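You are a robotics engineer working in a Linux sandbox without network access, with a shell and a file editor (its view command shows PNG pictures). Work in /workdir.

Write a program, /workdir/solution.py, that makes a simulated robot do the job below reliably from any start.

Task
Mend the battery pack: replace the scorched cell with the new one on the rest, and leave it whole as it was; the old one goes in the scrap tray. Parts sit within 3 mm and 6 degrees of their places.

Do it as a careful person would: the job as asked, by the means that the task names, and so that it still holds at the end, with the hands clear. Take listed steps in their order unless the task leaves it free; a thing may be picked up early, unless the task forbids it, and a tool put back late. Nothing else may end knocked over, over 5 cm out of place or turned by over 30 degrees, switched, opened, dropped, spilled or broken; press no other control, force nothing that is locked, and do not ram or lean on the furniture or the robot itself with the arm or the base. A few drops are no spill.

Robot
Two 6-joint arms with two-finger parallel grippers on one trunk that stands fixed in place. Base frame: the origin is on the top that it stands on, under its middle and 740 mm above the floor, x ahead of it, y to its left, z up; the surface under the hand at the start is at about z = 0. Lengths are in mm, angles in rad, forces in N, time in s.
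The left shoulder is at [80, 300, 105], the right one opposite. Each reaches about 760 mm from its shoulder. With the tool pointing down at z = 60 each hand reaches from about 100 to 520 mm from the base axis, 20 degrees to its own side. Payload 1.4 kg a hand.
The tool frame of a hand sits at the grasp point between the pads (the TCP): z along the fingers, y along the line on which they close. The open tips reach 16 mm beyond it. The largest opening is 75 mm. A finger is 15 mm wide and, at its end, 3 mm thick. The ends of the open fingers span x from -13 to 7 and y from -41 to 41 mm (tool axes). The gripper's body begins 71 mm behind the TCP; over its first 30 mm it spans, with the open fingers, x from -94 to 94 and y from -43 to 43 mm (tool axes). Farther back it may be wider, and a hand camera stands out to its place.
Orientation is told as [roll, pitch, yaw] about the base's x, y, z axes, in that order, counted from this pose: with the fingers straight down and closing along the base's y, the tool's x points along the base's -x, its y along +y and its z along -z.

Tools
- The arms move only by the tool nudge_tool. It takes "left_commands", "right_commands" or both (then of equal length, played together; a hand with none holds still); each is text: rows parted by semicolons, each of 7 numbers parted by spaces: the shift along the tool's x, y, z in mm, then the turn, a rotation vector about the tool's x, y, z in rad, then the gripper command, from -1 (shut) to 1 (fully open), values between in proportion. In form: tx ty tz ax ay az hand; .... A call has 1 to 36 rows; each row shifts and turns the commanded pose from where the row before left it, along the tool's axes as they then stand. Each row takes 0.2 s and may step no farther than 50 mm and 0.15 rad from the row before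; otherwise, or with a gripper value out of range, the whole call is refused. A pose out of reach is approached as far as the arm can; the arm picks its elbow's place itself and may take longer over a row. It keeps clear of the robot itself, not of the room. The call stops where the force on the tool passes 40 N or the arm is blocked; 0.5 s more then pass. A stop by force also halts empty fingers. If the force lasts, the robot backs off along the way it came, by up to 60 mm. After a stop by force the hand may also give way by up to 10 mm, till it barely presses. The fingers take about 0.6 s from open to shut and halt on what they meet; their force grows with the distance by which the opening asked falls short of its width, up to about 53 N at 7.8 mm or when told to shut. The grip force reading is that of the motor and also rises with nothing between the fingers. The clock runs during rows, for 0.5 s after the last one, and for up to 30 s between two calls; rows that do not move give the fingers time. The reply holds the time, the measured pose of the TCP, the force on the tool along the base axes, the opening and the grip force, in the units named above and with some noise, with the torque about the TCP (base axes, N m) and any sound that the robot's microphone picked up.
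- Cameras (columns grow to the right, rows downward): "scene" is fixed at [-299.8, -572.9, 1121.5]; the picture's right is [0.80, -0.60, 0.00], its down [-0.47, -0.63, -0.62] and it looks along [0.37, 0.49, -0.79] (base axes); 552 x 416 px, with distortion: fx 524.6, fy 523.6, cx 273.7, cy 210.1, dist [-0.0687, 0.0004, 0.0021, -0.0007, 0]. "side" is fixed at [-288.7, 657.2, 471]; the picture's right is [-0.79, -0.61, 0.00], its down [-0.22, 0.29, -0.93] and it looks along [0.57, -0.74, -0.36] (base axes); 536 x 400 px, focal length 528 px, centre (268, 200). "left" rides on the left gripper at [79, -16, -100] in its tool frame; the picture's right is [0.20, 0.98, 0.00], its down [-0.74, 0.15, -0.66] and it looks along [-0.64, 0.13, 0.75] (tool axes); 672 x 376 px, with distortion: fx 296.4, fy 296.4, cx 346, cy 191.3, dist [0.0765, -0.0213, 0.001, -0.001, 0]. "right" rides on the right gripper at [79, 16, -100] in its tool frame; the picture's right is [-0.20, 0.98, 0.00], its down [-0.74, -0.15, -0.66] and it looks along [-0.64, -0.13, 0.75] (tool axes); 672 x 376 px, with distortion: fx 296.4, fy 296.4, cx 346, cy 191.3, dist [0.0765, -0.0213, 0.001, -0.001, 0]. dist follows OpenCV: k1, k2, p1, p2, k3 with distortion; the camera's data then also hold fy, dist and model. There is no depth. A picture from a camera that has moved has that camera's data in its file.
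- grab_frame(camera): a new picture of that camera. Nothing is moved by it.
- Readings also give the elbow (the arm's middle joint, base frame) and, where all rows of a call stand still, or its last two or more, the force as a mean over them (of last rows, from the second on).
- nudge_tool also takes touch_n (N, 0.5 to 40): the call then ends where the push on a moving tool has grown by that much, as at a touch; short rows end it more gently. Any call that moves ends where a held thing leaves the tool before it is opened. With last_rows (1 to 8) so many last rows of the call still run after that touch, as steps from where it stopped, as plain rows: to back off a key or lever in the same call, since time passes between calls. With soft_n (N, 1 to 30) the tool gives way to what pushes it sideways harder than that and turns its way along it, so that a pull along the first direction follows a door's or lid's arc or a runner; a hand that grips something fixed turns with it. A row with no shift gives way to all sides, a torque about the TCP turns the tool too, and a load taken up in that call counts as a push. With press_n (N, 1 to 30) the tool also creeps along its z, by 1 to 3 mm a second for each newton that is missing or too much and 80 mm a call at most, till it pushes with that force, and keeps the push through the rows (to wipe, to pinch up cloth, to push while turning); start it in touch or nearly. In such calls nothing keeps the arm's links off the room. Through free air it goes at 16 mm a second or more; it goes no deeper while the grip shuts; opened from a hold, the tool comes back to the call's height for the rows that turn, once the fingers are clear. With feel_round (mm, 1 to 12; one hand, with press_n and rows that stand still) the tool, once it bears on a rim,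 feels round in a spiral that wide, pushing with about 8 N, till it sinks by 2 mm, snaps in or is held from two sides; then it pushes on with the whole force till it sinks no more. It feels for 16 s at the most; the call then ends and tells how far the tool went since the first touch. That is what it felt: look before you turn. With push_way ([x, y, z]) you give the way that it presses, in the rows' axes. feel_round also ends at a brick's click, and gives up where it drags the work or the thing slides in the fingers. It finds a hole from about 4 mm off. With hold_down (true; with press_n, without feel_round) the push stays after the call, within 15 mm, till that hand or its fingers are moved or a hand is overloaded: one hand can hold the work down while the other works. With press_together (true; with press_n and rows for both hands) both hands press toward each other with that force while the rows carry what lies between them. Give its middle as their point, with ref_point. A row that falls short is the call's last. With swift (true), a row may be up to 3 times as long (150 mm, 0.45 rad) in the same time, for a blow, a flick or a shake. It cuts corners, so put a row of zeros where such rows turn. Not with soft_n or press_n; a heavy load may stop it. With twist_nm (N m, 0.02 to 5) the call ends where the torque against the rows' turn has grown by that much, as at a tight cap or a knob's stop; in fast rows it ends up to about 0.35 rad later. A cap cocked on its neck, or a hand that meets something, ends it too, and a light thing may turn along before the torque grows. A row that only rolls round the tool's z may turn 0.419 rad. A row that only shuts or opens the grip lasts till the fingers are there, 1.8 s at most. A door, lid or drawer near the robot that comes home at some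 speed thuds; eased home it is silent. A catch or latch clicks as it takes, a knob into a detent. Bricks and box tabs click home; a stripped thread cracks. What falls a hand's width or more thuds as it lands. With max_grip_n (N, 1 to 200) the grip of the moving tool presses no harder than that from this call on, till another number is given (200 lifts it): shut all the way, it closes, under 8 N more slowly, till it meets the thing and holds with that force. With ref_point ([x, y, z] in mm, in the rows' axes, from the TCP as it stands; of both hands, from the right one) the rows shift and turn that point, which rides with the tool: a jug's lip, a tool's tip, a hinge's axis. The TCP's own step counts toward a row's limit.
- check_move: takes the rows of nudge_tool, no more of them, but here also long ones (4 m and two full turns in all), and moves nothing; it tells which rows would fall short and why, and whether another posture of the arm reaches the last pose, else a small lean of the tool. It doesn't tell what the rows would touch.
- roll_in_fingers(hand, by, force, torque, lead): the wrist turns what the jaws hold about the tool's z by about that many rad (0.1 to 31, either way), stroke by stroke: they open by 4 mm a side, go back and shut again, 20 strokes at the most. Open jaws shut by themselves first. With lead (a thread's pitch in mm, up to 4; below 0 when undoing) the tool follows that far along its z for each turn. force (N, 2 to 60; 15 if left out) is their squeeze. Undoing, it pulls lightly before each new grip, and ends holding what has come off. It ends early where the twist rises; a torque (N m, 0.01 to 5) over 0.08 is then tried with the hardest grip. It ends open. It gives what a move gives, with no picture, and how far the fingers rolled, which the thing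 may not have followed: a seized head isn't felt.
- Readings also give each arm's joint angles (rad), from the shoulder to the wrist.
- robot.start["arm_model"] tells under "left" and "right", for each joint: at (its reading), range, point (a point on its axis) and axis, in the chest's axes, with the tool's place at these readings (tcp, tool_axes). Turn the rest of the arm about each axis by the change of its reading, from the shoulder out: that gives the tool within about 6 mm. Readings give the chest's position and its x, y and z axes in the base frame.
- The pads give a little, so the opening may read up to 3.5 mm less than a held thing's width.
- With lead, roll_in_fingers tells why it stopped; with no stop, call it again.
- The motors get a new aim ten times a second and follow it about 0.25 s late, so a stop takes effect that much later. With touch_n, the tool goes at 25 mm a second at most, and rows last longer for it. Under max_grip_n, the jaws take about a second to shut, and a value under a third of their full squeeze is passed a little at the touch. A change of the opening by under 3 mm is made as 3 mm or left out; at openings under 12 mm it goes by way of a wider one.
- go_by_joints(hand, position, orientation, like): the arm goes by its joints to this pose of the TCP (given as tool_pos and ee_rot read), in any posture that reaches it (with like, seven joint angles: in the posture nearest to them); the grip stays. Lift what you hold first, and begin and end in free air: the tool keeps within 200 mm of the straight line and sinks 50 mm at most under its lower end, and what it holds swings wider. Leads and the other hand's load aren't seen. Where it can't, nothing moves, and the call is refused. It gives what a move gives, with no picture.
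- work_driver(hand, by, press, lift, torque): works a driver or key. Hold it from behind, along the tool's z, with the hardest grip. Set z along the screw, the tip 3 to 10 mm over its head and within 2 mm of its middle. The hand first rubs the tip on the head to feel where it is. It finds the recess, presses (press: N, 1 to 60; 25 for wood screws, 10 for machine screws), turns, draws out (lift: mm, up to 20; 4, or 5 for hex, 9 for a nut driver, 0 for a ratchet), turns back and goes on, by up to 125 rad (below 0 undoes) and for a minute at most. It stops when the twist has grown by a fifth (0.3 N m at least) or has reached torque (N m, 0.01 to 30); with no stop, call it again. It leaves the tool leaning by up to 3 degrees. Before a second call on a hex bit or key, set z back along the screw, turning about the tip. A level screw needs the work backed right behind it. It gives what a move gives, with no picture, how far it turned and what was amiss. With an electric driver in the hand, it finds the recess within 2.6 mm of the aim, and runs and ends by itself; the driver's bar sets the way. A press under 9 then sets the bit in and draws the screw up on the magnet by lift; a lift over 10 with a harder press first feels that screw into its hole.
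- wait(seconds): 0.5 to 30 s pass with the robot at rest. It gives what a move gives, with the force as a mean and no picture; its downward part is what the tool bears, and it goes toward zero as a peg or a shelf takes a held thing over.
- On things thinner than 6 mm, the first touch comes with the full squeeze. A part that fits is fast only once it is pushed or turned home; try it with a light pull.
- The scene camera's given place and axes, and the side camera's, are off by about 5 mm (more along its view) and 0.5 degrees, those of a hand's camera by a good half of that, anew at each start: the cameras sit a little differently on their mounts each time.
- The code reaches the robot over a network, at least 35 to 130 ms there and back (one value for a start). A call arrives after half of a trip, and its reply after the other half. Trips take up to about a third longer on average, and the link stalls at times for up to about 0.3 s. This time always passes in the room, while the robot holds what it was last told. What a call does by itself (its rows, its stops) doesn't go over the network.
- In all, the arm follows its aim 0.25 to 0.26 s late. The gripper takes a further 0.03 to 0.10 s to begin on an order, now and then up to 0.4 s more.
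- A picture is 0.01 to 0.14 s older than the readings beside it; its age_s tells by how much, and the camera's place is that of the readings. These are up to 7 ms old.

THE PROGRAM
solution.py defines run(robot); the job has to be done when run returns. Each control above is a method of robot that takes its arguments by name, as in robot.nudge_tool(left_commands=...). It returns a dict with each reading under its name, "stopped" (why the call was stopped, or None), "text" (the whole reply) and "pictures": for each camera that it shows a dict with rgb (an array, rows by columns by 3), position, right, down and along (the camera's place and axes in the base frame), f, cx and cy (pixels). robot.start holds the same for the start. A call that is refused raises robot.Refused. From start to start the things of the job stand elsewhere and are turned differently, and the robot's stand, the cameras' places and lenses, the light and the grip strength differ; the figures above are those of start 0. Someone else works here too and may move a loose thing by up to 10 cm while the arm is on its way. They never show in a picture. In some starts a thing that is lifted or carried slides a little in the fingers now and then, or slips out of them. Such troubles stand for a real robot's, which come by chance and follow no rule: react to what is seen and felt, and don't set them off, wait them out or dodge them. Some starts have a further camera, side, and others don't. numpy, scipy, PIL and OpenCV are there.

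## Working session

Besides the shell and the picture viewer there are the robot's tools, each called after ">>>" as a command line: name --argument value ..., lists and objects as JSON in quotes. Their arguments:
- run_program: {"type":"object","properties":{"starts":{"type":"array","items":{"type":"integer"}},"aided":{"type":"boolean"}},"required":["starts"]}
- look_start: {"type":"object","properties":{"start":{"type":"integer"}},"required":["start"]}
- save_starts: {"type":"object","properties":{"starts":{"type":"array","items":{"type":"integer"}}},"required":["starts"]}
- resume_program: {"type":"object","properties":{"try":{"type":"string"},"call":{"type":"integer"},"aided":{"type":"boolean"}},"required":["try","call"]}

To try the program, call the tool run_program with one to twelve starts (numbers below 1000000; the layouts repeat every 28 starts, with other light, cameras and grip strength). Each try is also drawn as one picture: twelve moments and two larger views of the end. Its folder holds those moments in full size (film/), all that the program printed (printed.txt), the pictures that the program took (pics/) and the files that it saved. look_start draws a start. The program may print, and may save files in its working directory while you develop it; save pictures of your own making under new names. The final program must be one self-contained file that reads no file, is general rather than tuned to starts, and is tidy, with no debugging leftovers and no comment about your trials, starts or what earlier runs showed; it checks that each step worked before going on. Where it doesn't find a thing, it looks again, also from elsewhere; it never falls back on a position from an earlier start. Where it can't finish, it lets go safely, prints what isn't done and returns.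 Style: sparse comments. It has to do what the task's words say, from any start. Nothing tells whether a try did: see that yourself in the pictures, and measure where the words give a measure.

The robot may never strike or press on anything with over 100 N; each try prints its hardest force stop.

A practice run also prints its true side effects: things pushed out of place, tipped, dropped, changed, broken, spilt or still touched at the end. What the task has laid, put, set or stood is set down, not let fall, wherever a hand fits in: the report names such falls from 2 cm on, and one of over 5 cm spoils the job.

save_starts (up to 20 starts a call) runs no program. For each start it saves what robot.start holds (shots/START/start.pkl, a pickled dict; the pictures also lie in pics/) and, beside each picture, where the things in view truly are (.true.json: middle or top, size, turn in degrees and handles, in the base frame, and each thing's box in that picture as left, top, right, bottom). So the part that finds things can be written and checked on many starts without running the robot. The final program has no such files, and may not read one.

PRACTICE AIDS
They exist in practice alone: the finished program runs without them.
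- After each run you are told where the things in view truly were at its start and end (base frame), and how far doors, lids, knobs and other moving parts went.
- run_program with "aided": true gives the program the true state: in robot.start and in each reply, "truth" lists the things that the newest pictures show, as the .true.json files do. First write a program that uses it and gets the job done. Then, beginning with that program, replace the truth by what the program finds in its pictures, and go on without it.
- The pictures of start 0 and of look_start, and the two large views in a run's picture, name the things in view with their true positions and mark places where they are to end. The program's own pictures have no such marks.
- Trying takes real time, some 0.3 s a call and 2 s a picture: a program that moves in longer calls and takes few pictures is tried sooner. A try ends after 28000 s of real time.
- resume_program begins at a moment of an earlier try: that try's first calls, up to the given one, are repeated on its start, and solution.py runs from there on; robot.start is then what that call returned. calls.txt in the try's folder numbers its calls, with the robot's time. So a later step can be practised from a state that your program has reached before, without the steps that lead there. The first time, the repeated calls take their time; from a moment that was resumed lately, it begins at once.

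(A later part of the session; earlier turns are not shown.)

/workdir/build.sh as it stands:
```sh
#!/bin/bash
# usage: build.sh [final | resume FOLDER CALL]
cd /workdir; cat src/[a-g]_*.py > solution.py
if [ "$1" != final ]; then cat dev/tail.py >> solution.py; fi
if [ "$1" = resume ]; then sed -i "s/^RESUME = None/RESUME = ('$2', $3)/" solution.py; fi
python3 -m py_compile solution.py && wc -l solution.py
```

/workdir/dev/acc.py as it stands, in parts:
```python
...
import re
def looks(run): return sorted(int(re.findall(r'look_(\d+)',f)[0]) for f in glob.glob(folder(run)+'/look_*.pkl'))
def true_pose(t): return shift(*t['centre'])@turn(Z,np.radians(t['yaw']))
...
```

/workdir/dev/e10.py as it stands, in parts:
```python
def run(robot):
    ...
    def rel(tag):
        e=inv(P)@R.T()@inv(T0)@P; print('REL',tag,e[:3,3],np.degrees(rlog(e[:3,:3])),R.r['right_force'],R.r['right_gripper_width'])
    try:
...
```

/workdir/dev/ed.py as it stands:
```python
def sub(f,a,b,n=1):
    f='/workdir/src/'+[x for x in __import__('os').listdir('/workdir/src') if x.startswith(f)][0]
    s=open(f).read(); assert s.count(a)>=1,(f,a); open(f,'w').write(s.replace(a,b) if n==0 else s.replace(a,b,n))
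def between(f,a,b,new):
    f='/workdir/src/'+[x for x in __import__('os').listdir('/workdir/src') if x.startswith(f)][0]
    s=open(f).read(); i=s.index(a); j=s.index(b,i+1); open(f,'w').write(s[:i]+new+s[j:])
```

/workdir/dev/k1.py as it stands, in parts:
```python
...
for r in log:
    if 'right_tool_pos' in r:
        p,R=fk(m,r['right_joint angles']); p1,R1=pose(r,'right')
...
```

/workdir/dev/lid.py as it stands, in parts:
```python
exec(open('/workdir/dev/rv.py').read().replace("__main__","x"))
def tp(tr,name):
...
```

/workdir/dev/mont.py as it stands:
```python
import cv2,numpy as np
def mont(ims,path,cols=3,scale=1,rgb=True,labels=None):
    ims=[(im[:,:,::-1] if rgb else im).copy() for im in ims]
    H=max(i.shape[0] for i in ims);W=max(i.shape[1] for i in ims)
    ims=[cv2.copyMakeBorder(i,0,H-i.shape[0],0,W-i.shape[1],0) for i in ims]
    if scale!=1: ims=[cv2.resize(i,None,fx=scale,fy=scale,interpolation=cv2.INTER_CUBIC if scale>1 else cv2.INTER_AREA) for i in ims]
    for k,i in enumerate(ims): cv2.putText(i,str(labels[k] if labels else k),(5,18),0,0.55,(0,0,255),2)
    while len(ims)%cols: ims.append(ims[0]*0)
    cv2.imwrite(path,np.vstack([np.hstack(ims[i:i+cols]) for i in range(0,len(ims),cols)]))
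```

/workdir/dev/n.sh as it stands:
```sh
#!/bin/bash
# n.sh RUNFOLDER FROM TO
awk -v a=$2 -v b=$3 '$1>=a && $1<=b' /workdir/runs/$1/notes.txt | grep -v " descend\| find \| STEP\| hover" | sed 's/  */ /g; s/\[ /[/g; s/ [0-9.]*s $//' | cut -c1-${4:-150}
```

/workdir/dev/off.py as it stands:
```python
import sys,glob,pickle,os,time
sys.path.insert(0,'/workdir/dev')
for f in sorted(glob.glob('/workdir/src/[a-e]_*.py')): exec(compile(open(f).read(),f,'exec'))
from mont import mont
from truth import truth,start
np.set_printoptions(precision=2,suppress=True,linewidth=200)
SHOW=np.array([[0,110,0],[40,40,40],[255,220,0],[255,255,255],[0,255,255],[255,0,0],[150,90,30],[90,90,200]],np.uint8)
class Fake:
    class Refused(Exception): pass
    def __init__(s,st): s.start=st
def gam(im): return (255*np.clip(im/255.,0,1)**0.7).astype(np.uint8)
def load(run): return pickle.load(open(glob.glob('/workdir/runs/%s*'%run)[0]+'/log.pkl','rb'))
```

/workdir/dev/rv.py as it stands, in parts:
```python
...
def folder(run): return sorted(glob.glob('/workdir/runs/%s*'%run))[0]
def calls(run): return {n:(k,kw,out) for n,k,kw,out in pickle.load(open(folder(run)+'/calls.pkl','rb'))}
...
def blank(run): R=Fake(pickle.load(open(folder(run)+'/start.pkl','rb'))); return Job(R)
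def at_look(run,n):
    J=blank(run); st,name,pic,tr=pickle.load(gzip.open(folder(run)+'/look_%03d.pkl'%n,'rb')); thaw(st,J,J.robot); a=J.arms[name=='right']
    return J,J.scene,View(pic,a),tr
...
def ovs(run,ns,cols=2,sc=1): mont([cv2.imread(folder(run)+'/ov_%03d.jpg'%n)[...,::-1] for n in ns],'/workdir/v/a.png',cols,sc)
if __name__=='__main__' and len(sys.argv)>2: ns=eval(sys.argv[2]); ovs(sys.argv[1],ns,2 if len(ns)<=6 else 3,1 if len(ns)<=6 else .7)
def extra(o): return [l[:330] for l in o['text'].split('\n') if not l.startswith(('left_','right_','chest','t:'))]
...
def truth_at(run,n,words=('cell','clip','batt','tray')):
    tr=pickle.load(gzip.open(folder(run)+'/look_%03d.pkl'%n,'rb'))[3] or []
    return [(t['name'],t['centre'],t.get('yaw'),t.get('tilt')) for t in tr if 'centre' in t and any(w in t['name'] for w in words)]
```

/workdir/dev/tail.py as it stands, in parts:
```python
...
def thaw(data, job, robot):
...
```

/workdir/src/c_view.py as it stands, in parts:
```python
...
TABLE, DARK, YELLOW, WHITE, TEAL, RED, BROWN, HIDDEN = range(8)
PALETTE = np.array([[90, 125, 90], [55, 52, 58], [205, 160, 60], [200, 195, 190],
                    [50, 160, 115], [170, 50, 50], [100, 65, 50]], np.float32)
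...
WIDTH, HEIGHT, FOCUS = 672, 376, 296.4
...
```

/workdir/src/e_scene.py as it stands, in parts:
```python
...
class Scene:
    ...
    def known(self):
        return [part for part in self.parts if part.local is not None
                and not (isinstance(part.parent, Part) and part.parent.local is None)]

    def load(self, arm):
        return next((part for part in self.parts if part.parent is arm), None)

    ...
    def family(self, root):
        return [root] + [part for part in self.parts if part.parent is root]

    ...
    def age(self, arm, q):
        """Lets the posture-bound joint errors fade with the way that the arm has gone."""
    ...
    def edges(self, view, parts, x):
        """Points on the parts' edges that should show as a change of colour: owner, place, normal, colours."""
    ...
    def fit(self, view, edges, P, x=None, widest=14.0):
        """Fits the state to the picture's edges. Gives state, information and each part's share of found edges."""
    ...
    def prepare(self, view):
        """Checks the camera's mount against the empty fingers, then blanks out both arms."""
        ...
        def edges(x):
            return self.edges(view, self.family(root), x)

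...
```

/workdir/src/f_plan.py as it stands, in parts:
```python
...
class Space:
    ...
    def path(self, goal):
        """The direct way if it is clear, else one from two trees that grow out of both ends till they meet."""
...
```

View /workdir/v/a.png

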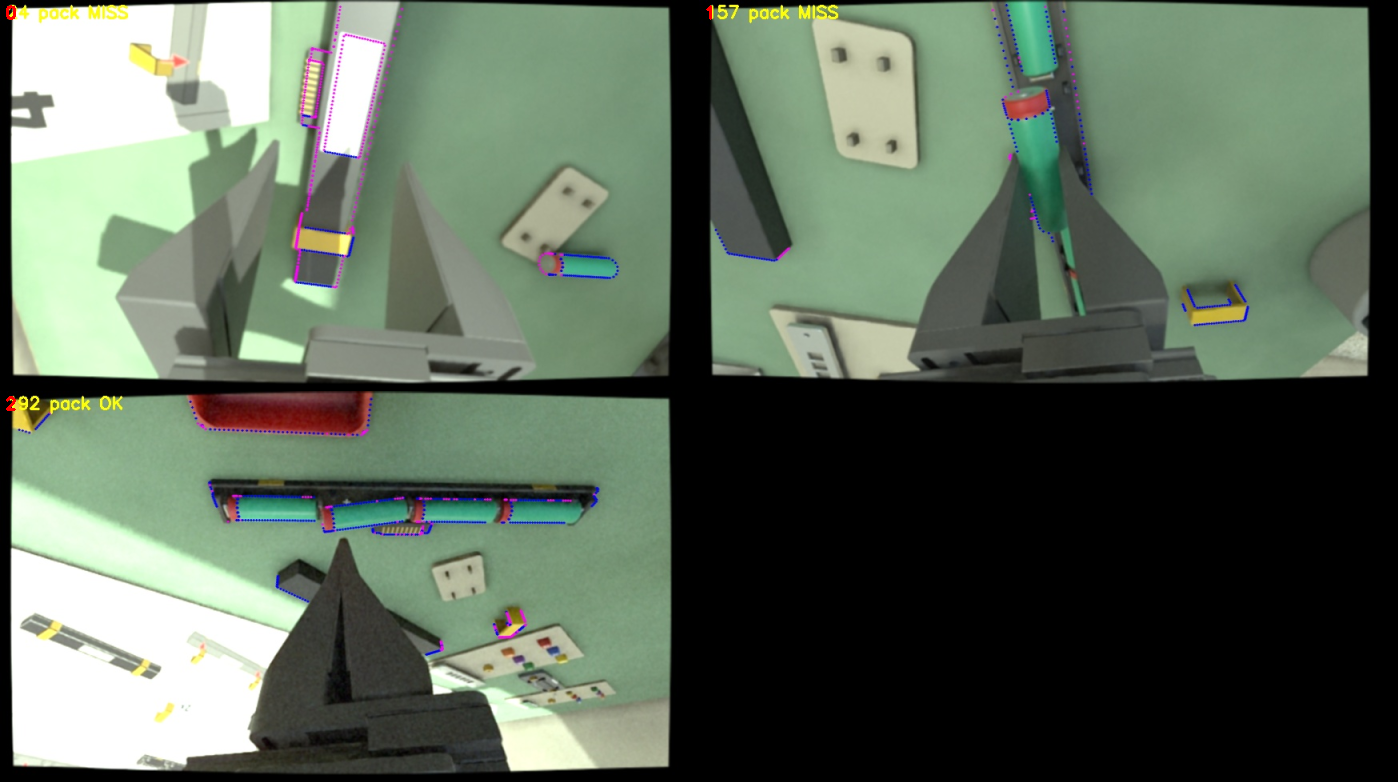

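```bash
cd /workdir; cat src/c_view.py; python3 - <<'E'
exec(open('/workdir/dev/rv.py').read().replace("__main__","x"))
J,S,V,tr=at_look('037_start20',24)
st,name,pic,tr=pickle.load(gzip.open(folder('037_start20')+'/look_024.pkl','rb'))
pal=np.array([(120,120,120),(0,0,0),(255,255,255),(255,220,0),(0,200,170),(220,0,0),(130,70,20),(255,0,255)],np.uint8)
print(TABLE,DARK,WHITE,YELLOW,TEAL,RED,BROWN,HIDDEN)
mont([pic['rgb'],pal[V.colours]],'/workdir/v/a.png',2,1)
rgb=pic['rgb']
for n,p in dict(lid_sun=(385,60),lid_sun2=(345,160),lid_shade=(330,190),table_sun=(180,230),table_sun2=(270,60),table=(480,100),shadow=(130,190),finger_sun=(420,250)).items(): print(n,rgb[p[1]-2:p[1]+3,p[0]-2:p[0]+3].reshape(-1,3).mean(0))
E
```

```text
# ---------------------------------------------------------------- pictures

TABLE, DARK, YELLOW, WHITE, TEAL, RED, BROWN, HIDDEN = range(8)
PALETTE = np.array([[90, 125, 90], [55, 52, 58], [205, 160, 60], [200, 195, 190],
                    [50, 160, 115], [170, 50, 50], [100, 65, 50]], np.float32)
SHADING = np.array([0.17, 0.17, 0.4, 0.1, 0.4, 0.4, 0.3])
WIDTH, HEIGHT, FOCUS = 672, 376, 296.4
CENTRE = np.array([335.5, 187.5])
# Outlines of the fingers and the gripper's body in the right camera, shut and fully open, from the centre.
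HAND_OUTLINES = [
    ([(-5, -40), (-1, -39), (12, -3), (75, 81), (85, 109), (85, 190), (-10, 190), (-10, 157), (-10, 57), (-8, -16)],
     [(79, -57), (86, -55), (112, -20), (233, 70), (251, 97), (200, 190), (120, 190), (120, 157), (97, 57), (80, -31)]),
    ([(-3, -40), (-7, -39), (-20, -1), (-75, 89), (-100, 190), (5, 190), (5, 135), (0, -16)],
     [(-81, -25), (-87, -24), (-105, 14), (-185, 99), (-230, 190), (-60, 190), (-62, 135), (-73, -1)]),
    ([(-95, 135), (-20, 128), (20, 124), (135, 113), (160, 190), (-100, 190)],
     [(-225, 155), (-20, 130), (20, 126), (150, 120), (160, 190), (-230, 190)])]


def project(points):
    return points[..., :2] / np.maximum(points[..., 2:], 1.0) * FOCUS + CENTRE


def rays(pixels):
    return np.concatenate([(pixels - CENTRE) / FOCUS, np.ones_like(pixels[..., :1])], -1)


def tones(rgb):
    """Two hues and, with less weight, the brightness."""
    r, g, b = np.moveaxis(np.log(rgb + 6), -1, 0)
    return np.stack([g - r, g - b, 0.3 * np.log(rgb.mean(-1) + 6)], -1)


def contrast(first, second):
    """The mix of red, green and blue that tells two colours apart best, however they are shaded."""
    shades = PALETTE[[first, second]] * SHADING[[first, second], None]
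    return np.linalg.solve(shades.T @ shades + 20 ** 2 * np.eye(3), PALETTE[second] - PALETTE[first])


TONES = tones(PALETTE)
CONTRASTS = np.array([[contrast(a, b) for b in range(HIDDEN)] for a in range(HIDDEN)])


class View:
    """A hand camera's picture, undistorted, evened out by the table's colour and sorted into colours."""

    def __init__(self, picture, arm):
        self.arm, self.q, self.gap, self.width = arm, arm.q, arm.gap, arm.width
        lens = np.array([[picture['f'], 0, picture['cx'] - 0.5],
                         [0, picture.get('fy', picture['f']), picture['cy'] - 0.5], [0, 0, 1]])
        pinhole = np.array([[FOCUS, 0, CENTRE[0]], [0, FOCUS, CENTRE[1]], [0, 0, 1]])
        maps = cv2.initUndistortRectifyMap(lens, np.array(picture.get('dist', [0] * 5), float), None, pinhole,
                                           (WIDTH, HEIGHT), cv2.CV_32FC1)
        raw = np.asarray(picture['rgb'], np.float32)
        rgb = cv2.GaussianBlur(cv2.remap(raw, *maps, cv2.INTER_LINEAR), (0, 0), 0.7)
        self.border = cv2.remap(np.ones(raw.shape[:2], np.float32), *maps, cv2.INTER_LINEAR) < 0.99
        r, g, b = np.moveaxis(rgb, -1, 0)
        green = (g > 1.06 * r) & (g < 1.9 * r) & (g > 1.08 * b) & (g > 30)
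        if green.mean() > 0.04:
            arm.gain = PALETTE[TABLE] / np.median(rgb[green], 0)
        self.rgb = (rgb * arm.gain).astype(np.float32)
        smooth = tones(cv2.GaussianBlur(self.rgb, (0, 0), 0.8))
        self.colours = np.argmin([norm(smooth - tone) for tone in TONES], 0).astype(np.uint8)
        self.colours[(self.colours == TABLE) & (smooth[..., 0] < 0.17)] = WHITE
        shadow = np.uint8((self.rgb[..., 1] < 80) & (smooth[..., 0] > 0.2))
        self.shadow = cv2.dilate(cv2.erode(shadow, np.ones((3, 3), np.uint8)), np.ones((7, 7), np.uint8))

    def hide(self, spheres, slip):
        """Blanks out the own hand, displaced by `slip` pixels, and spheres given in the camera's axes."""
        mask = self.border.astype(np.uint8)
        for shut, wide in HAND_OUTLINES:
            outline = np.add(shut, np.subtract(wide, shut) * self.width / 75) * [-self.arm.side, 1]
            cv2.fillPoly(mask, [np.int32(np.round(outline + CENTRE + slip))], 1)
        mask = cv2.dilate(mask, np.ones((7, 7), np.uint8))
        for *centre, radius in spheres:
            if centre[2] > radius and norm(centre[:2]) < 2.5 * centre[2]:
                stretch = (norm(centre) / centre[2]) ** 0.5
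                cv2.circle(mask, project(np.array(centre)).astype(int).tolist(),
                           int(FOCUS * (radius + 2) / centre[2] * stretch), 1, -1)
        self.colours[mask > 0] = HIDDEN

    def colour_at(self, pixels):
        u, v = np.moveaxis(np.round(pixels), -1, 0)
        inside = (u >= 2) & (u < WIDTH - 2) & (v >= 2) & (v < HEIGHT - 2)
        return np.where(inside, self.colours[(v * inside).astype(int), (u * inside).astype(int)], HIDDEN)

    def in_shadow(self, pixels):
        return cv2.remap(self.shadow, pixels[None].astype(np.float32), None, cv2.INTER_NEAREST)[0] > 0

    def crossings(self, pixels, normals, sides, reach):
        """Along each normal, the best places where the expected two colours meet, and how well they do."""
        steps = np.arange(-2 * reach - 6, 2 * reach + 7) / 2
        lines = (pixels[:, None] + steps[:, None] * normals[:, None]).astype(np.float32)
        rgb = cv2.remap(self.rgb, lines, None, cv2.INTER_LINEAR, borderMode=cv2.BORDER_REPLICATE)
        slope = np.einsum('nsk,nk->ns', rgb[:, 7:-3] - rgb[:, 3:-7], CONTRASTS[sides[:, 0], sides[:, 1]]).clip(0)
        before, here, after = slope[:, :-2], slope[:, 1:-1], slope[:, 2:]
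        tone, (first, second) = tones(rgb), TONES[sides.T][:, :, None]
        apart = second - first
        low, high = tone[:, 1:-11], tone[:, 11:-1]
        change = np.sum((high - low) * apart, -1) / norm(apart) ** 2
        misfit = np.maximum(norm(low - first), norm(high - second)) / norm(apart)
        score = np.clip(4 * change - 1, 0, 1) * np.clip(3 - 3 * misfit, 0, 1) * ((here >= before) & (here > after))
        score *= (self.colour_at(lines[:, 6:-6]) != HIDDEN) * here / ndimage.maximum_filter1d(here + 1e-6, 9, 1)
        places = steps[6:-6] + 0.25 * (before - after) / np.minimum(before - 2 * here + after, -1e-6)
        best = np.argsort(-score, 1)[:, :4]
        return np.take_along_axis(places, best, 1), np.take_along_axis(score, best, 1)


0 1 3 2 4 5 6 7
lid_sun [44.48 52.64 38.36]
lid_sun2 [48.44 45.08 39.4 ]
lid_shade [32.76 29.84 25.84]
table_sun [79.   74.16 64.28]
table_sun2 [113.48 128.24  92.  ]
table [68.4  82.08 59.48]
shadow [137.44 161.6  113.4 ]
finger_sun [45.8  42.96 31.8 ]
```

View /workdir/v/a.png

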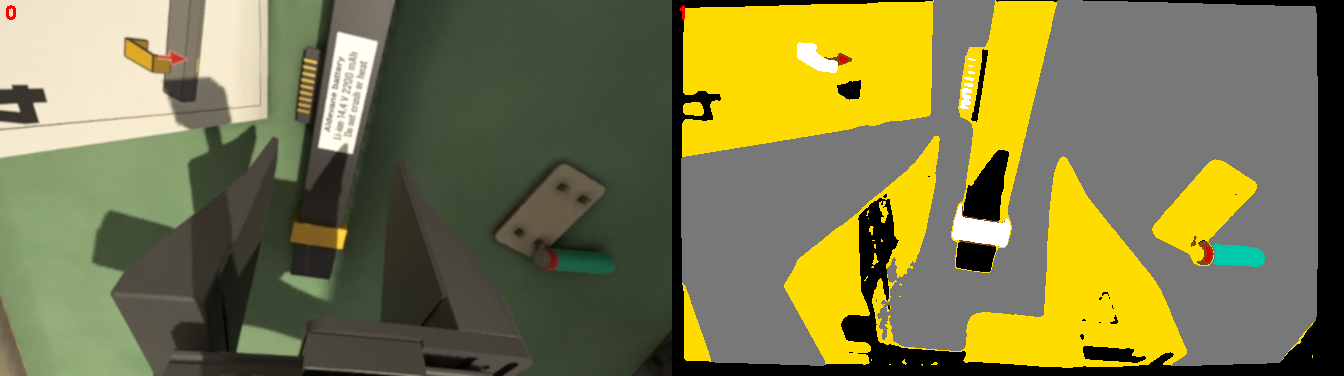

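```bash
cd /workdir; python3 - <<'E'
exec(open('/workdir/dev/ed.py').read())
sub('c','''        self.rgb = (rgb * arm.gain).astype(np.float32)
''','''        rgb *= arm.gain
        light = np.dstack([green * np.log(rgb[..., 1] / PALETTE[TABLE, 1] + 0.01), green])
        light = cv2.GaussianBlur(light.astype(np.float32), (0, 0), SUN_BLUR)
        self.rgb = rgb / np.exp(light[..., :1] / (light[..., 1:] + 0.01)).clip(1)
''')
sub('c','WIDTH, HEIGHT, FOCUS = 672, 376, 296.4','WIDTH, HEIGHT, FOCUS, SUN_BLUR = 672, 376, 296.4, 25')
E
cat > dev/sun.py <<'E'
exec(open('/workdir/dev/rv.py').read().replace("__main__","x"))
New=View
g={**globals()}; exec(open('/workdir/dev/src_bak5/c_view.py').read(),g); Old=g['View']
part=int(sys.argv[1]); res=[]
for d in sorted(glob.glob('/workdir/runs/03[3-7]_start*'))[part::2]:
    run=os.path.basename(d); J=blank(run)
    for f in sorted(glob.glob(d+'/look_*.pkl')):
        try: st,name,pic,tr=pickle.load(gzip.open(f,'rb')); thaw(st,J,J.robot)
        except Exception as e: break
        a=J.arms[name=='right']; vo,vn=Old(pic,a),New(pic,a)
        ratio=(vo.rgb[...,1]+1)/(vn.rgb[...,1]+1)
        if (ratio>1.3).mean()<0.02: continue
        qs=[]
        for v in vo,vn:
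            thaw(st,J,J.robot); S=J.scene; v.arm=a=J.arms[name=='right']; S.age(a,v.q); S.prepare(v); q={}
            for i,root in enumerate(S.known()):
                if not isinstance(root.parent,Part):
                    q[root.name+str(i)]=S.fit(v,lambda x:S.edges(v,S.family(root),x),S.P)[2].get(None,np.nan)
            qs.append(q)
        res+=[(run,int(f[-7:-4]),k,qs[0][k],qs[1][k]) for k in qs[0]]
pickle.dump(res,open('/workdir/dev/sun%d.pkl'%part,'wb'))
E
export OMP_NUM_THREADS=1 OPENBLAS_NUM_THREADS=1; (timeout 560 python3 dev/sun.py 0 2>&1 | tail -3 &  timeout 560 python3 dev/sun.py 1 2>&1 | tail -3; wait); cat > dev/sun_r.py <<'E'
import pickle,numpy as np,collections
R=[r for p in (0,1) for r in pickle.load(open('/workdir/dev/sun%d.pkl'%p,'rb')) if not np.isnan(r[3]+r[4])]
print(collections.Counter(r[0] for r in R))
for k in ('pack','lid','clip','new','scor','scrap'):
    a=np.array([r[3:] for r in R if r[2].startswith(k)]).reshape(-1,2)
    print(k,len(a),a.mean(0).round(3),'pass',(a>0.55).sum(0),'gain',((a[:,0]<0.55)&(a[:,1]>0.55)).sum(),'loss',((a[:,0]>0.55)&(a[:,1]<0.55)).sum())
print([(r[0],r[1],r[2],round(r[3],2),round(r[4],2)) for r in R if r[3]-r[4]>0.2][:14])
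E
python3 dev/sun_r.py
```

```text
                               ~~~~~^^^^^
  File "<string>", line 13, in blank
FileNotFoundError: [Errno 2] No such file or directory: '/workdir/runs/033_start6/start.pkl'Traceback (most recent call last):
  File "/workdir/dev/sun_r.py", line 2, in <module>
    R=[r for p in (0,1) for r in pickle.load(open('/workdir/dev/sun%d.pkl'%p,'rb')) if not np.isnan(r[3]+r[4])]
                                             ~~~~^^^^^^^^^^^^^^^^^^^^^^^^^^^^^^^^^
FileNotFoundError: [Errno 2] No such file or directory: '/workdir/dev/sun0.pkl'
```

```bash
cd /workdir; sed -i "s#03\[3-7\]_start\*'))\[part::2\]:#03[4-7]_start*/start.pkl'))[part::2]:\n    d=os.path.dirname(d)#" dev/sun.py; export OMP_NUM_THREADS=1 OPENBLAS_NUM_THREADS=1; (timeout 560 python3 dev/sun.py 0 2>&1 | tail -3 &  timeout 560 python3 dev/sun.py 1 2>&1 | tail -3; wait); python3 dev/sun_r.py
```

```text
Counter({'037_start20': 213, '035_start11': 188, '035_start12': 185, '037_start26': 138, '037_start24': 115, '035_start7': 102, '036_start16': 102, '036_start19': 95, '037_start27': 82, '035_start13': 73, '034_start9': 60, '036_start18': 54, '037_start19': 51, '036_start15': 35, '034_start4': 32, '036_start10': 32, '036_start14': 13, '036_start5': 12, '035_start10': 10, '034_start5': 8, '035_start21': 7, '036_start17': 3, '034_start3': 3})
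pack 531 [0.761 0.765] pass [462 466] gain 6 loss 2
lid 178 [0.766 0.771] pass [146 146] gain 1 loss 1
clip 377 [0.802 0.806] pass [336 336] gain 1 loss 1
new 145 [0.727 0.728] pass [118 118] gain 0 loss 0
scor 111 [0.66  0.664] pass [82 84] gain 3 loss 1
scrap 271 [0.853 0.858] pass [245 246] gain 1 loss 0
[]
```

```bash
cd /workdir; python3 - <<'E'
import pickle
R=[r for p in (0,1) for r in pickle.load(open('/workdir/dev/sun%d.pkl'%p,'rb'))]
print([r for r in R if r[0]=='037_start20' and r[1]==24 and r[2].startswith('pack')])
E
./build.sh; timeout 500 python3 dev/p2.py "[23]" 2>&1 | tail -5 | cut -c1-200
```

```text
[('037_start20', 24, 'pack0', np.float64(0.5317044723861892), np.float64(0.5947765469711286))]
1998 solution.py
The pack is mended.
23 71s cpu, 240s moving pac:l(-0) >235,50|-90 pressl(-29,-0) @24 -35N cli:r(+24) 34N >335,-90|-90 pressr(+10,+0) @-12 -34N cli:l(-32) 24N >255,290|-90 lid:l(-0) >155,10|-90 pressl(-29,-0) @-36 -35N sc
```

```bash
cd /workdir; ./build.sh; ls runs | tail -3; diff -rq src dev/src_bak5
```

```text
1998 solution.py
037_start25
037_start26
037_start27
Files src/c_view.py and dev/src_bak5/c_view.py differ
Files src/f_plan.py and dev/src_bak5/f_plan.py differ
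Files src/g_task.py and dev/src_bak5/g_task.py differ
```

>>> run_program --starts '[23,1031,1028,1009,1010,1008]' --aided true

```text
start 23: the program ran to its end; ended at 705 s after 344 calls; force stops 0; side effects: none; picture: runs/038_start23/film.png
truly, at the start (base frame, mm): battery shell middle [301.0, -60.0, 8.0], turned -157.0 degrees; cell middle [409.0, 142.0, 15.0], turned 110.0 degrees; battery lid middle [298.0, -54.0, 15.0], turned -157.0 degrees; lid clip middle [394.0, -14.0, 15.0], turned -157.0 degrees; lid clip middle [202.0, -94.0, 15.0], turned -157.0 degrees; scrap tray top [250.0, -239.0, 4.0], turned 1.0 degrees; switch plate middle [400.0, 430.0, 16.0], turned -90.0 degrees; orange keycap middle [281.0, 372.0, 12.0], turned -90.0 degrees; thumb nut middle [340.0, 430.0, 12.0], turned 0.0 degrees; keycap board middle [315.0, 430.0, 7.0], turned -90.0 degrees; scrap tray middle [250.0, -239.0, 14.0], turned 1.0 degrees; purple keycap middle [281.0, 430.0, 12.0], turned -90.0 degrees; rest middle [397.0, 107.0, 7.0], turned -69.0 degrees; leaflet middle [592.0, -186.0, 133.0], turned -91.0 degrees; red keycap middle [223.0, 372.0, 12.0], turned -90.0 degrees; blue keycap middle [223.0, 430.0, 12.0], turned -90.0 degrees
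truly, at the end (base frame, mm): battery shell middle [298.0, -61.0, 8.0], turned -157.0 degrees; cell middle [264.0, -69.0, 12.0], turned -158.0 degrees; battery lid middle [296.0, -55.0, 15.0], turned -157.0 degrees; lid clip middle [392.0, -15.0, 15.0], turned -158.0 degrees; lid clip middle [200.0, -95.0, 15.0], turned -157.0 degrees; scorched cell middle [247.0, -242.0, 13.0], turned 151.0 degrees; scrap tray top [250.0, -239.0, 4.0], turned 1.0 degrees; red keycap middle [223.0, 372.0, 12.0], turned -90.0 degrees; orange keycap middle [281.0, 372.0, 12.0], turned -90.0 degrees; blue keycap middle [223.0, 430.0, 12.0], turned -90.0 degrees; purple keycap middle [281.0, 430.0, 12.0], turned -90.0 degrees; thumb nut middle [340.0, 430.0, 12.0], turned 0.0 degrees; keycap board middle [315.0, 430.0, 7.0], turned -90.0 degrees; scrap tray middle [250.0, -239.0, 14.0], turned 1.0 degrees
Could not put in the new cell this time: the fingers missed the new cell.
Could not put on a clip this time: the clip has moved.
Could not put on a clip this time: the fingers did not get round the clip.
The pack is mended.

start 1031: the program ran to its end; ended at 656 s after 319 calls; force stops 0; side effects: none; picture: runs/038_start1031/film.png
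truly, at the start (base frame, mm): battery shell middle [301.0, -60.0, 8.0], turned -157.0 degrees; cell middle [409.0, 142.0, 15.0], turned 110.0 degrees; battery lid middle [298.0, -54.0, 15.0], turned -157.0 degrees; lid clip middle [394.0, -14.0, 15.0], turned -157.0 degrees; lid clip middle [202.0, -94.0, 15.0], turned -157.0 degrees; scrap tray top [250.0, -239.0, 4.0], turned 1.0 degrees; switch plate middle [400.0, 430.0, 16.0], turned -90.0 degrees; orange keycap middle [281.0, 372.0, 12.0], turned -90.0 degrees; thumb nut middle [340.0, 430.0, 12.0], turned 0.0 degrees; keycap board middle [315.0, 430.0, 7.0], turned -90.0 degrees; scrap tray middle [250.0, -239.0, 14.0], turned 1.0 degrees; purple keycap middle [281.0, 430.0, 12.0], turned -90.0 degrees; rest middle [397.0, 107.0, 7.0], turned -69.0 degrees; leaflet middle [592.0, -186.0, 133.0], turned -91.0 degrees; red keycap middle [223.0, 372.0, 12.0], turned -90.0 degrees; blue keycap middle [223.0, 430.0, 12.0], turned -90.0 degrees
truly, at the end (base frame, mm): battery shell middle [302.0, -62.0, 8.0], turned -157.0 degrees; cell middle [267.0, -69.0, 12.0], turned -157.0 degrees; battery lid middle [300.0, -55.0, 15.0], turned -157.0 degrees; lid clip middle [395.0, -15.0, 15.0], turned -157.0 degrees; lid clip middle [203.0, -96.0, 15.0], turned -157.0 degrees; scorched cell middle [248.0, -243.0, 13.0], turned 151.0 degrees; scrap tray top [250.0, -239.0, 4.0], turned 1.0 degrees; red keycap middle [223.0, 372.0, 12.0], turned -90.0 degrees; orange keycap middle [281.0, 372.0, 12.0], turned -90.0 degrees; blue keycap middle [223.0, 430.0, 12.0], turned -90.0 degrees; purple keycap middle [281.0, 430.0, 12.0], turned -90.0 degrees; keycap board middle [315.0, 430.0, 7.0], turned -90.0 degrees
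Could not put in the new cell this time: the fingers missed the new cell.
The pack is mended.

start 1028: the program ran to its end; ended at 600 s after 306 calls; force stops 0; side effects: none; picture: runs/038_start1028/film.png
truly, at the start (base frame, mm): battery shell middle [482.0, 85.0, 8.0], turned -91.0 degrees; cell middle [253.0, 189.0, 12.0], turned 0.0 degrees; battery lid middle [475.0, 85.0, 15.0], turned -91.0 degrees; lid clip middle [478.0, 189.0, 15.0], turned -91.0 degrees; lid clip middle [473.0, -19.0, 15.0], turned -91.0 degrees; scrap tray top [236.0, -136.0, 4.0], turned -137.0 degrees; orange keycap middle [331.0, 422.0, 12.0], turned -90.0 degrees; red keycap middle [273.0, 422.0, 12.0], turned -90.0 degrees; rest middle [290.0, 152.0, 7.0], turned -109.0 degrees; thumb nut middle [390.0, 480.0, 12.0], turned 0.0 degrees; switch plate middle [450.0, 480.0, 16.0], turned -90.0 degrees; keycap board middle [365.0, 480.0, 7.0], turned -90.0 degrees; purple keycap middle [331.0, 480.0, 12.0], turned -90.0 degrees; blue keycap middle [273.0, 480.0, 12.0], turned -90.0 degrees; scrap tray middle [236.0, -136.0, 14.0], turned -137.0 degrees; green keycap middle [331.0, 538.0, 12.0], turned -90.0 degrees
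truly, at the end (base frame, mm): battery shell middle [482.0, 83.0, 8.0], turned -92.0 degrees; cell middle [474.0, 49.0, 12.0], turned -92.0 degrees; battery lid middle [475.0, 83.0, 15.0], turned -92.0 degrees; lid clip middle [478.0, 187.0, 15.0], turned -92.0 degrees; lid clip middle [472.0, -21.0, 15.0], turned -92.0 degrees; red keycap middle [273.0, 422.0, 12.0], turned -90.0 degrees; orange keycap middle [331.0, 422.0, 12.0], turned -90.0 degrees; rest middle [290.0, 152.0, 7.0], turned -109.0 degrees
The pack is mended.

start 1009: the program ran to its end; ended at 566 s after 209 calls; force stops 0; side effects: none; picture: runs/038_start1009/film.png
truly, at the start (base frame, mm): battery shell middle [221.0, -15.0, 8.0], turned -35.0 degrees; cell middle [72.0, 129.0, 9.0], turned 25.0 degrees; battery lid middle [217.0, -20.0, 15.0], turned -35.0 degrees; lid clip middle [132.0, 39.0, 15.0], turned -35.0 degrees; lid clip middle [303.0, -79.0, 15.0], turned -35.0 degrees; scrap tray top [286.0, -288.0, 4.0], turned -125.0 degrees; scrap tray middle [286.0, -288.0, 14.0], turned -125.0 degrees; rest middle [270.0, 260.0, 7.0], turned -90.0 degrees; leaflet middle [523.0, -34.0, 133.0], turned -89.0 degrees; orange keycap middle [231.0, 522.0, 12.0], turned -90.0 degrees; switch plate middle [350.0, 580.0, 16.0], turned -90.0 degrees; thumb nut middle [290.0, 580.0, 12.0], turned 0.0 degrees; keycap board middle [265.0, 580.0, 7.0], turned -90.0 degrees; red keycap middle [173.0, 522.0, 12.0], turned -90.0 degrees; purple keycap middle [231.0, 580.0, 12.0], turned -90.0 degrees; blue keycap middle [173.0, 580.0, 12.0], turned -90.0 degrees
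truly, at the end (base frame, mm): battery shell middle [263.0, 29.0, 8.0], turned -114.0 degrees; cell middle [72.0, 129.0, 9.0], turned 25.0 degrees; battery lid middle [257.0, 32.0, 15.0], turned -114.0 degrees; lid clip middle [382.0, 247.0, 13.0], turned -114.0 degrees; lid clip middle [170.0, -211.0, 13.0], turned -91.0 degrees; scrap tray top [286.0, -288.0, 4.0], turned -125.0 degrees; rest middle [270.0, 260.0, 7.0], turned -90.0 degrees; scrap tray middle [286.0, -288.0, 14.0], turned -125.0 degrees
Could not take off the lid this time: the right hand lost its load.
Could not find the scorched cell this time: the scorched cell was not made out.
Could not find the scorched cell this time: the scorched cell was not made out.
Could not find the scorched cell this time: the scorched cell was not made out.
Could not find the scorched cell this time: the scorched cell was not made out.
Could not find the scorched cell this time: the scorched cell was not made out.
Could not find the scorched cell this time: the scorched cell was not made out.
Could not find the scorched cell this time: the scorched cell was not made out.
Not done: find the scorched cell, and all that follows.

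start 1010: the program ran to its end; ended at 570 s after 283 calls; force stops 0; side effects: none; picture: runs/038_start1010/film.png
truly, at the start (base frame, mm): battery shell middle [368.0, -134.0, 8.0], turned -58.0 degrees; cell middle [323.0, 219.0, 9.0], turned 2.0 degrees; battery lid middle [362.0, -137.0, 15.0], turned -58.0 degrees; lid clip middle [308.0, -48.0, 15.0], turned -58.0 degrees; lid clip middle [417.0, -226.0, 15.0], turned -58.0 degrees; scrap tray top [391.0, -379.0, 4.0], turned -93.0 degrees; scrap tray middle [391.0, -379.0, 14.0], turned -93.0 degrees; switch plate middle [400.0, 430.0, 16.0], turned -90.0 degrees; orange keycap middle [281.0, 372.0, 12.0], turned -90.0 degrees; thumb nut middle [340.0, 430.0, 12.0], turned 0.0 degrees; keycap board middle [315.0, 430.0, 7.0], turned -90.0 degrees; purple keycap middle [281.0, 430.0, 12.0], turned -90.0 degrees; red keycap middle [223.0, 372.0, 12.0], turned -90.0 degrees; rest middle [320.0, 110.0, 7.0], turned -90.0 degrees; leaflet middle [592.0, -139.0, 133.0], turned -89.0 degrees; blue keycap middle [223.0, 430.0, 12.0], turned -90.0 degrees
truly, at the end (base frame, mm): battery shell middle [365.0, -132.0, 8.0], turned -58.0 degrees; cell middle [377.0, -164.0, 12.0], turned -58.0 degrees; battery lid middle [360.0, -135.0, 15.0], turned -58.0 degrees; lid clip middle [305.0, -47.0, 15.0], turned -58.0 degrees; lid clip middle [414.0, -224.0, 15.0], turned -58.0 degrees; scorched cell middle [394.0, -382.0, 13.0], turned -122.0 degrees; scrap tray top [391.0, -379.0, 4.0], turned -93.0 degrees; red keycap middle [223.0, 372.0, 12.0], turned -90.0 degrees; orange keycap middle [281.0, 372.0, 12.0], turned -90.0 degrees; blue keycap middle [223.0, 430.0, 12.0], turned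 -90.0 degrees; purple keycap middle [281.0, 430.0, 12.0], turned -90.0 degrees
The pack is mended.

start 1008: the program ran to its end; ended at 595 s after 288 calls; force stops 0; side effects: none; picture: runs/038_start1008/film.png
truly, at the start (base frame, mm): battery shell middle [135.0, 2.0, 8.0], turned -81.0 degrees; cell middle [338.0, 193.0, 9.0], turned 94.0 degrees; battery lid middle [128.0, 0.0, 15.0], turned -81.0 degrees; lid clip middle [112.0, 103.0, 15.0], turned -81.0 degrees; lid clip middle [145.0, -102.0, 15.0], turned -81.0 degrees; scrap tray top [300.0, -164.0, 4.0], turned -54.0 degrees; rest middle [270.0, 260.0, 7.0], turned -90.0 degrees; scrap tray middle [300.0, -164.0, 14.0], turned -54.0 degrees; orange keycap middle [231.0, 522.0, 12.0], turned -90.0 degrees; switch plate middle [350.0, 580.0, 16.0], turned -90.0 degrees; leaflet middle [517.0, 4.0, 133.0], turned -93.0 degrees; thumb nut middle [290.0, 580.0, 12.0], turned 0.0 degrees; keycap board middle [265.0, 580.0, 7.0], turned -90.0 degrees; red keycap middle [173.0, 522.0, 12.0], turned -90.0 degrees; purple keycap middle [231.0, 580.0, 12.0], turned -90.0 degrees; blue keycap middle [173.0, 580.0, 12.0], turned -90.0 degrees
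truly, at the end (base frame, mm): battery shell middle [134.0, 2.0, 8.0], turned -81.0 degrees; cell middle [133.0, -33.0, 12.0], turned -81.0 degrees; battery lid middle [127.0, 1.0, 15.0], turned -81.0 degrees; lid clip middle [111.0, 104.0, 15.0], turned -81.0 degrees; lid clip middle [144.0, -101.0, 15.0], turned -81.0 degrees; scorched cell middle [298.0, -168.0, 13.0], turned 156.0 degrees; scrap tray top [300.0, -164.0, 4.0], turned -54.0 degrees; rest middle [270.0, 260.0, 7.0], turned -90.0 degrees; scrap tray middle [300.0, -164.0, 14.0], turned -54.0 degrees
The pack is mended.
```

```bash
cd /workdir; grep -n "SETBACK" runs/038_start1009/notes.txt | head -3 | cut -c1-100; N=$(grep "lost its load" runs/038_start1009/notes.txt | head -1 | awk '{print $1}'); dev/n.sh 038_start1009 $((N-12)) $((N+22)) 170; ls runs/038_start1009 | grep ov_ | tr '\n' ' ' | cut -c200-700
```

```text
107:110 271.7 SETBACK the right hand lost its load
117:124 312.4 SETBACK the scorched cell was not made out
128:138 353.9 SETBACK the scorched cell was not made out
 98 246.1 release left . T(375,251,13|-112,t0) .
 99 247.7 grip l 54 53.8
101 249.8 look l clip OK [0.1 0.3 1.9] [0.1 0.2 -0. ] clip 0.85 0.2s cli(-7,4,0|2)
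101 249.8 pick lid . .
102 257.7 close_on right lid T(4,-0,15|-0,t8) 56
104 261.9 look r pack OK [0.9 0.2 0.4] [0.2 -0.2 0. ] conn+lid 0.95; clip 0.98 0.2s lid(-3,2,0|1)
106 264.6 look r pack OK [-0.1 -0.2 0.1] [0. -0. 0.1] conn+lid 0.97; clip 0.98 0.2s lid(-3,2,0|1)
107 265.9 settle True [-0.5 -0.5 -0.1] [-0.4 0.3 -0. ]
108 267.8 settle True [-0.1 -1.3 0.2] [-0.3 0.3 0.1]
109 269.4 grip r 0 33.1
110 271.7 ! nudge_tool stopped in row 6 (right hand): the held thing left the tool; the commanded pose is now the measured one None 
110 271.7 SETBACK the right hand lost its load
110 271.7 recover
110 271.7 withdraw
112 273.4 inspect
115 281.4 look l pack MISS [0. 1.5 0. ] [0.2 -0. 0.1] scra 0.97; lid 0.85; clip 0.98
118 292.8 look r pack MISS [1.2 -0.4 -0.2] [-0.2 -0.2 -0.2] new 0.92; lid 0.83; clip 1.00
121 304.3 look l pack MISS [-0.9 0.5 -0.5] [0. 0.1 0. ] lid 0.99; clip 1.00
124 312.4 look r pack MISS [-1.8 1.2 0.7] [0.2 0.3 0. ] lid 0.96; clip 1.00
124 312.4 SETBACK the scorched cell was not made out
124 312.4 recover
124 312.4 withdraw
124 312.4 inspect
127 320.9 look l pack OK [1.8 -0.1 0.3] [-0.1 -0.1 -0.4] conn 0.69; scra 1.00; lid 1.00; clip 1.00
129 323.2 look l pack MISS [-0.1 0.9 0.4] [0.1 -0.1 0.2] scra 0.97; lid 0.88; clip 1.00
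132 334.5 look r pack MISS [0.8 -2. -0.7] [-0.3 -0.2 0.1] new 0.86; lid 0.82; clip 1.00
v_069.jpg ov_071.jpg ov_073.jpg ov_080.jpg ov_082.jpg ov_093.jpg ov_096.jpg ov_101.jpg ov_104.jpg ov_106.jpg ov_115.jpg ov_118.jpg ov_121.jpg ov_124.jpg ov_127.jpg ov_129.jpg ov_132.jpg ov_135.jpg ov_138.jpg ov_141.jpg ov_143.jpg ov_146.jpg ov_149.jpg ov_152.jpg ov_155.jpg ov_157.jpg ov_160.jpg ov_163.jpg ov_166.jpg ov_169.jpg ov_171.jpg ov_174.jpg ov_177.jpg ov_180.jpg ov_183.jpg ov_185.jpg ov_188.jpg ov_191.jpg ov_194.jpg ov_197.jpg ov_199.jpg ov_202.jpg ov_205.jpg ov_208.jpg 
```

```bash
cd /workdir; python3 - <<'E'
exec(open('/workdir/dev/rv.py').read().replace("__main__","x"))
C=calls('038_start1009')
for n in (108,109,110,111,112): k,kw,o=C[n]; print(n,k,o['right_tool_pos'],o['right_gripper_width'],o['right_force'],extra(o)[:2])
for n in (106,115): print(truth_at('038_start1009',n,('batt',)))
E
grep -h "lost its load" -B3 runs/0[23]*/notes.txt | grep "lost its\|close_on\|grip\|push" | cut -c1-100 | tail -24;  python3 dev/rv.py 038_start1009 "[106,115]"
```

```text
108 nudge_tool [260.8, 16.9, 29.5] 56.2 [0.3, 0.0, 1.6] ["right joints allow a turn about the tool's z of: [2.269, -1.92]"]
109 nudge_tool [260.7, 17.1, 29.1] 33.1 [1.2, 0.9, 3.9] ["right joints allow a turn about the tool's z of: [2.269, -1.92]"]
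110 nudge_tool [260.6, 14.8, 63.8] 0.0 [0.8, 0.3, 1.0] ["right joints allow a turn about the tool's z of: [2.269, -1.92]", 'stopped in row 6 (right hand): the held thing left the tool; the commanded pose is now the measured one']
111 go_by_joints [260.6, 14.8, 63.7] 0.0 [-0.4, 0.2, 0.7] []
112 go_by_joints [260.7, 14.7, 63.6] 0.0 [-0.4, -0.1, -0.4] []
[('battery shell', [262.0, 29.0, 8.0], -114.0, 0), ('battery lid', [257.0, 32.0, 15.0], -114.0, 0)]
[('battery shell', [263.0, 29.0, 8.0], -114.0, 0), ('battery lid', [257.0, 32.0, 15.0], -114.0, 0)]
289 556.1   grip l 0 33.2
291 559.4 SETBACK the left hand lost its load
134 315.2   push r 16 [221.  -21.   26.7] F [ -1.  -1. -11.] other z 28.0 [ 0. -2. 34.]
135 316.4   push r 19 [221.  -20.3  32.7] F [-1. -1. -9.] other z 28.0 [ 1. -0. 34.]
136 317.8 SETBACK the right hand lost its load
109 269.4   grip r 0 33.1
110 271.7 SETBACK the right hand lost its load
```

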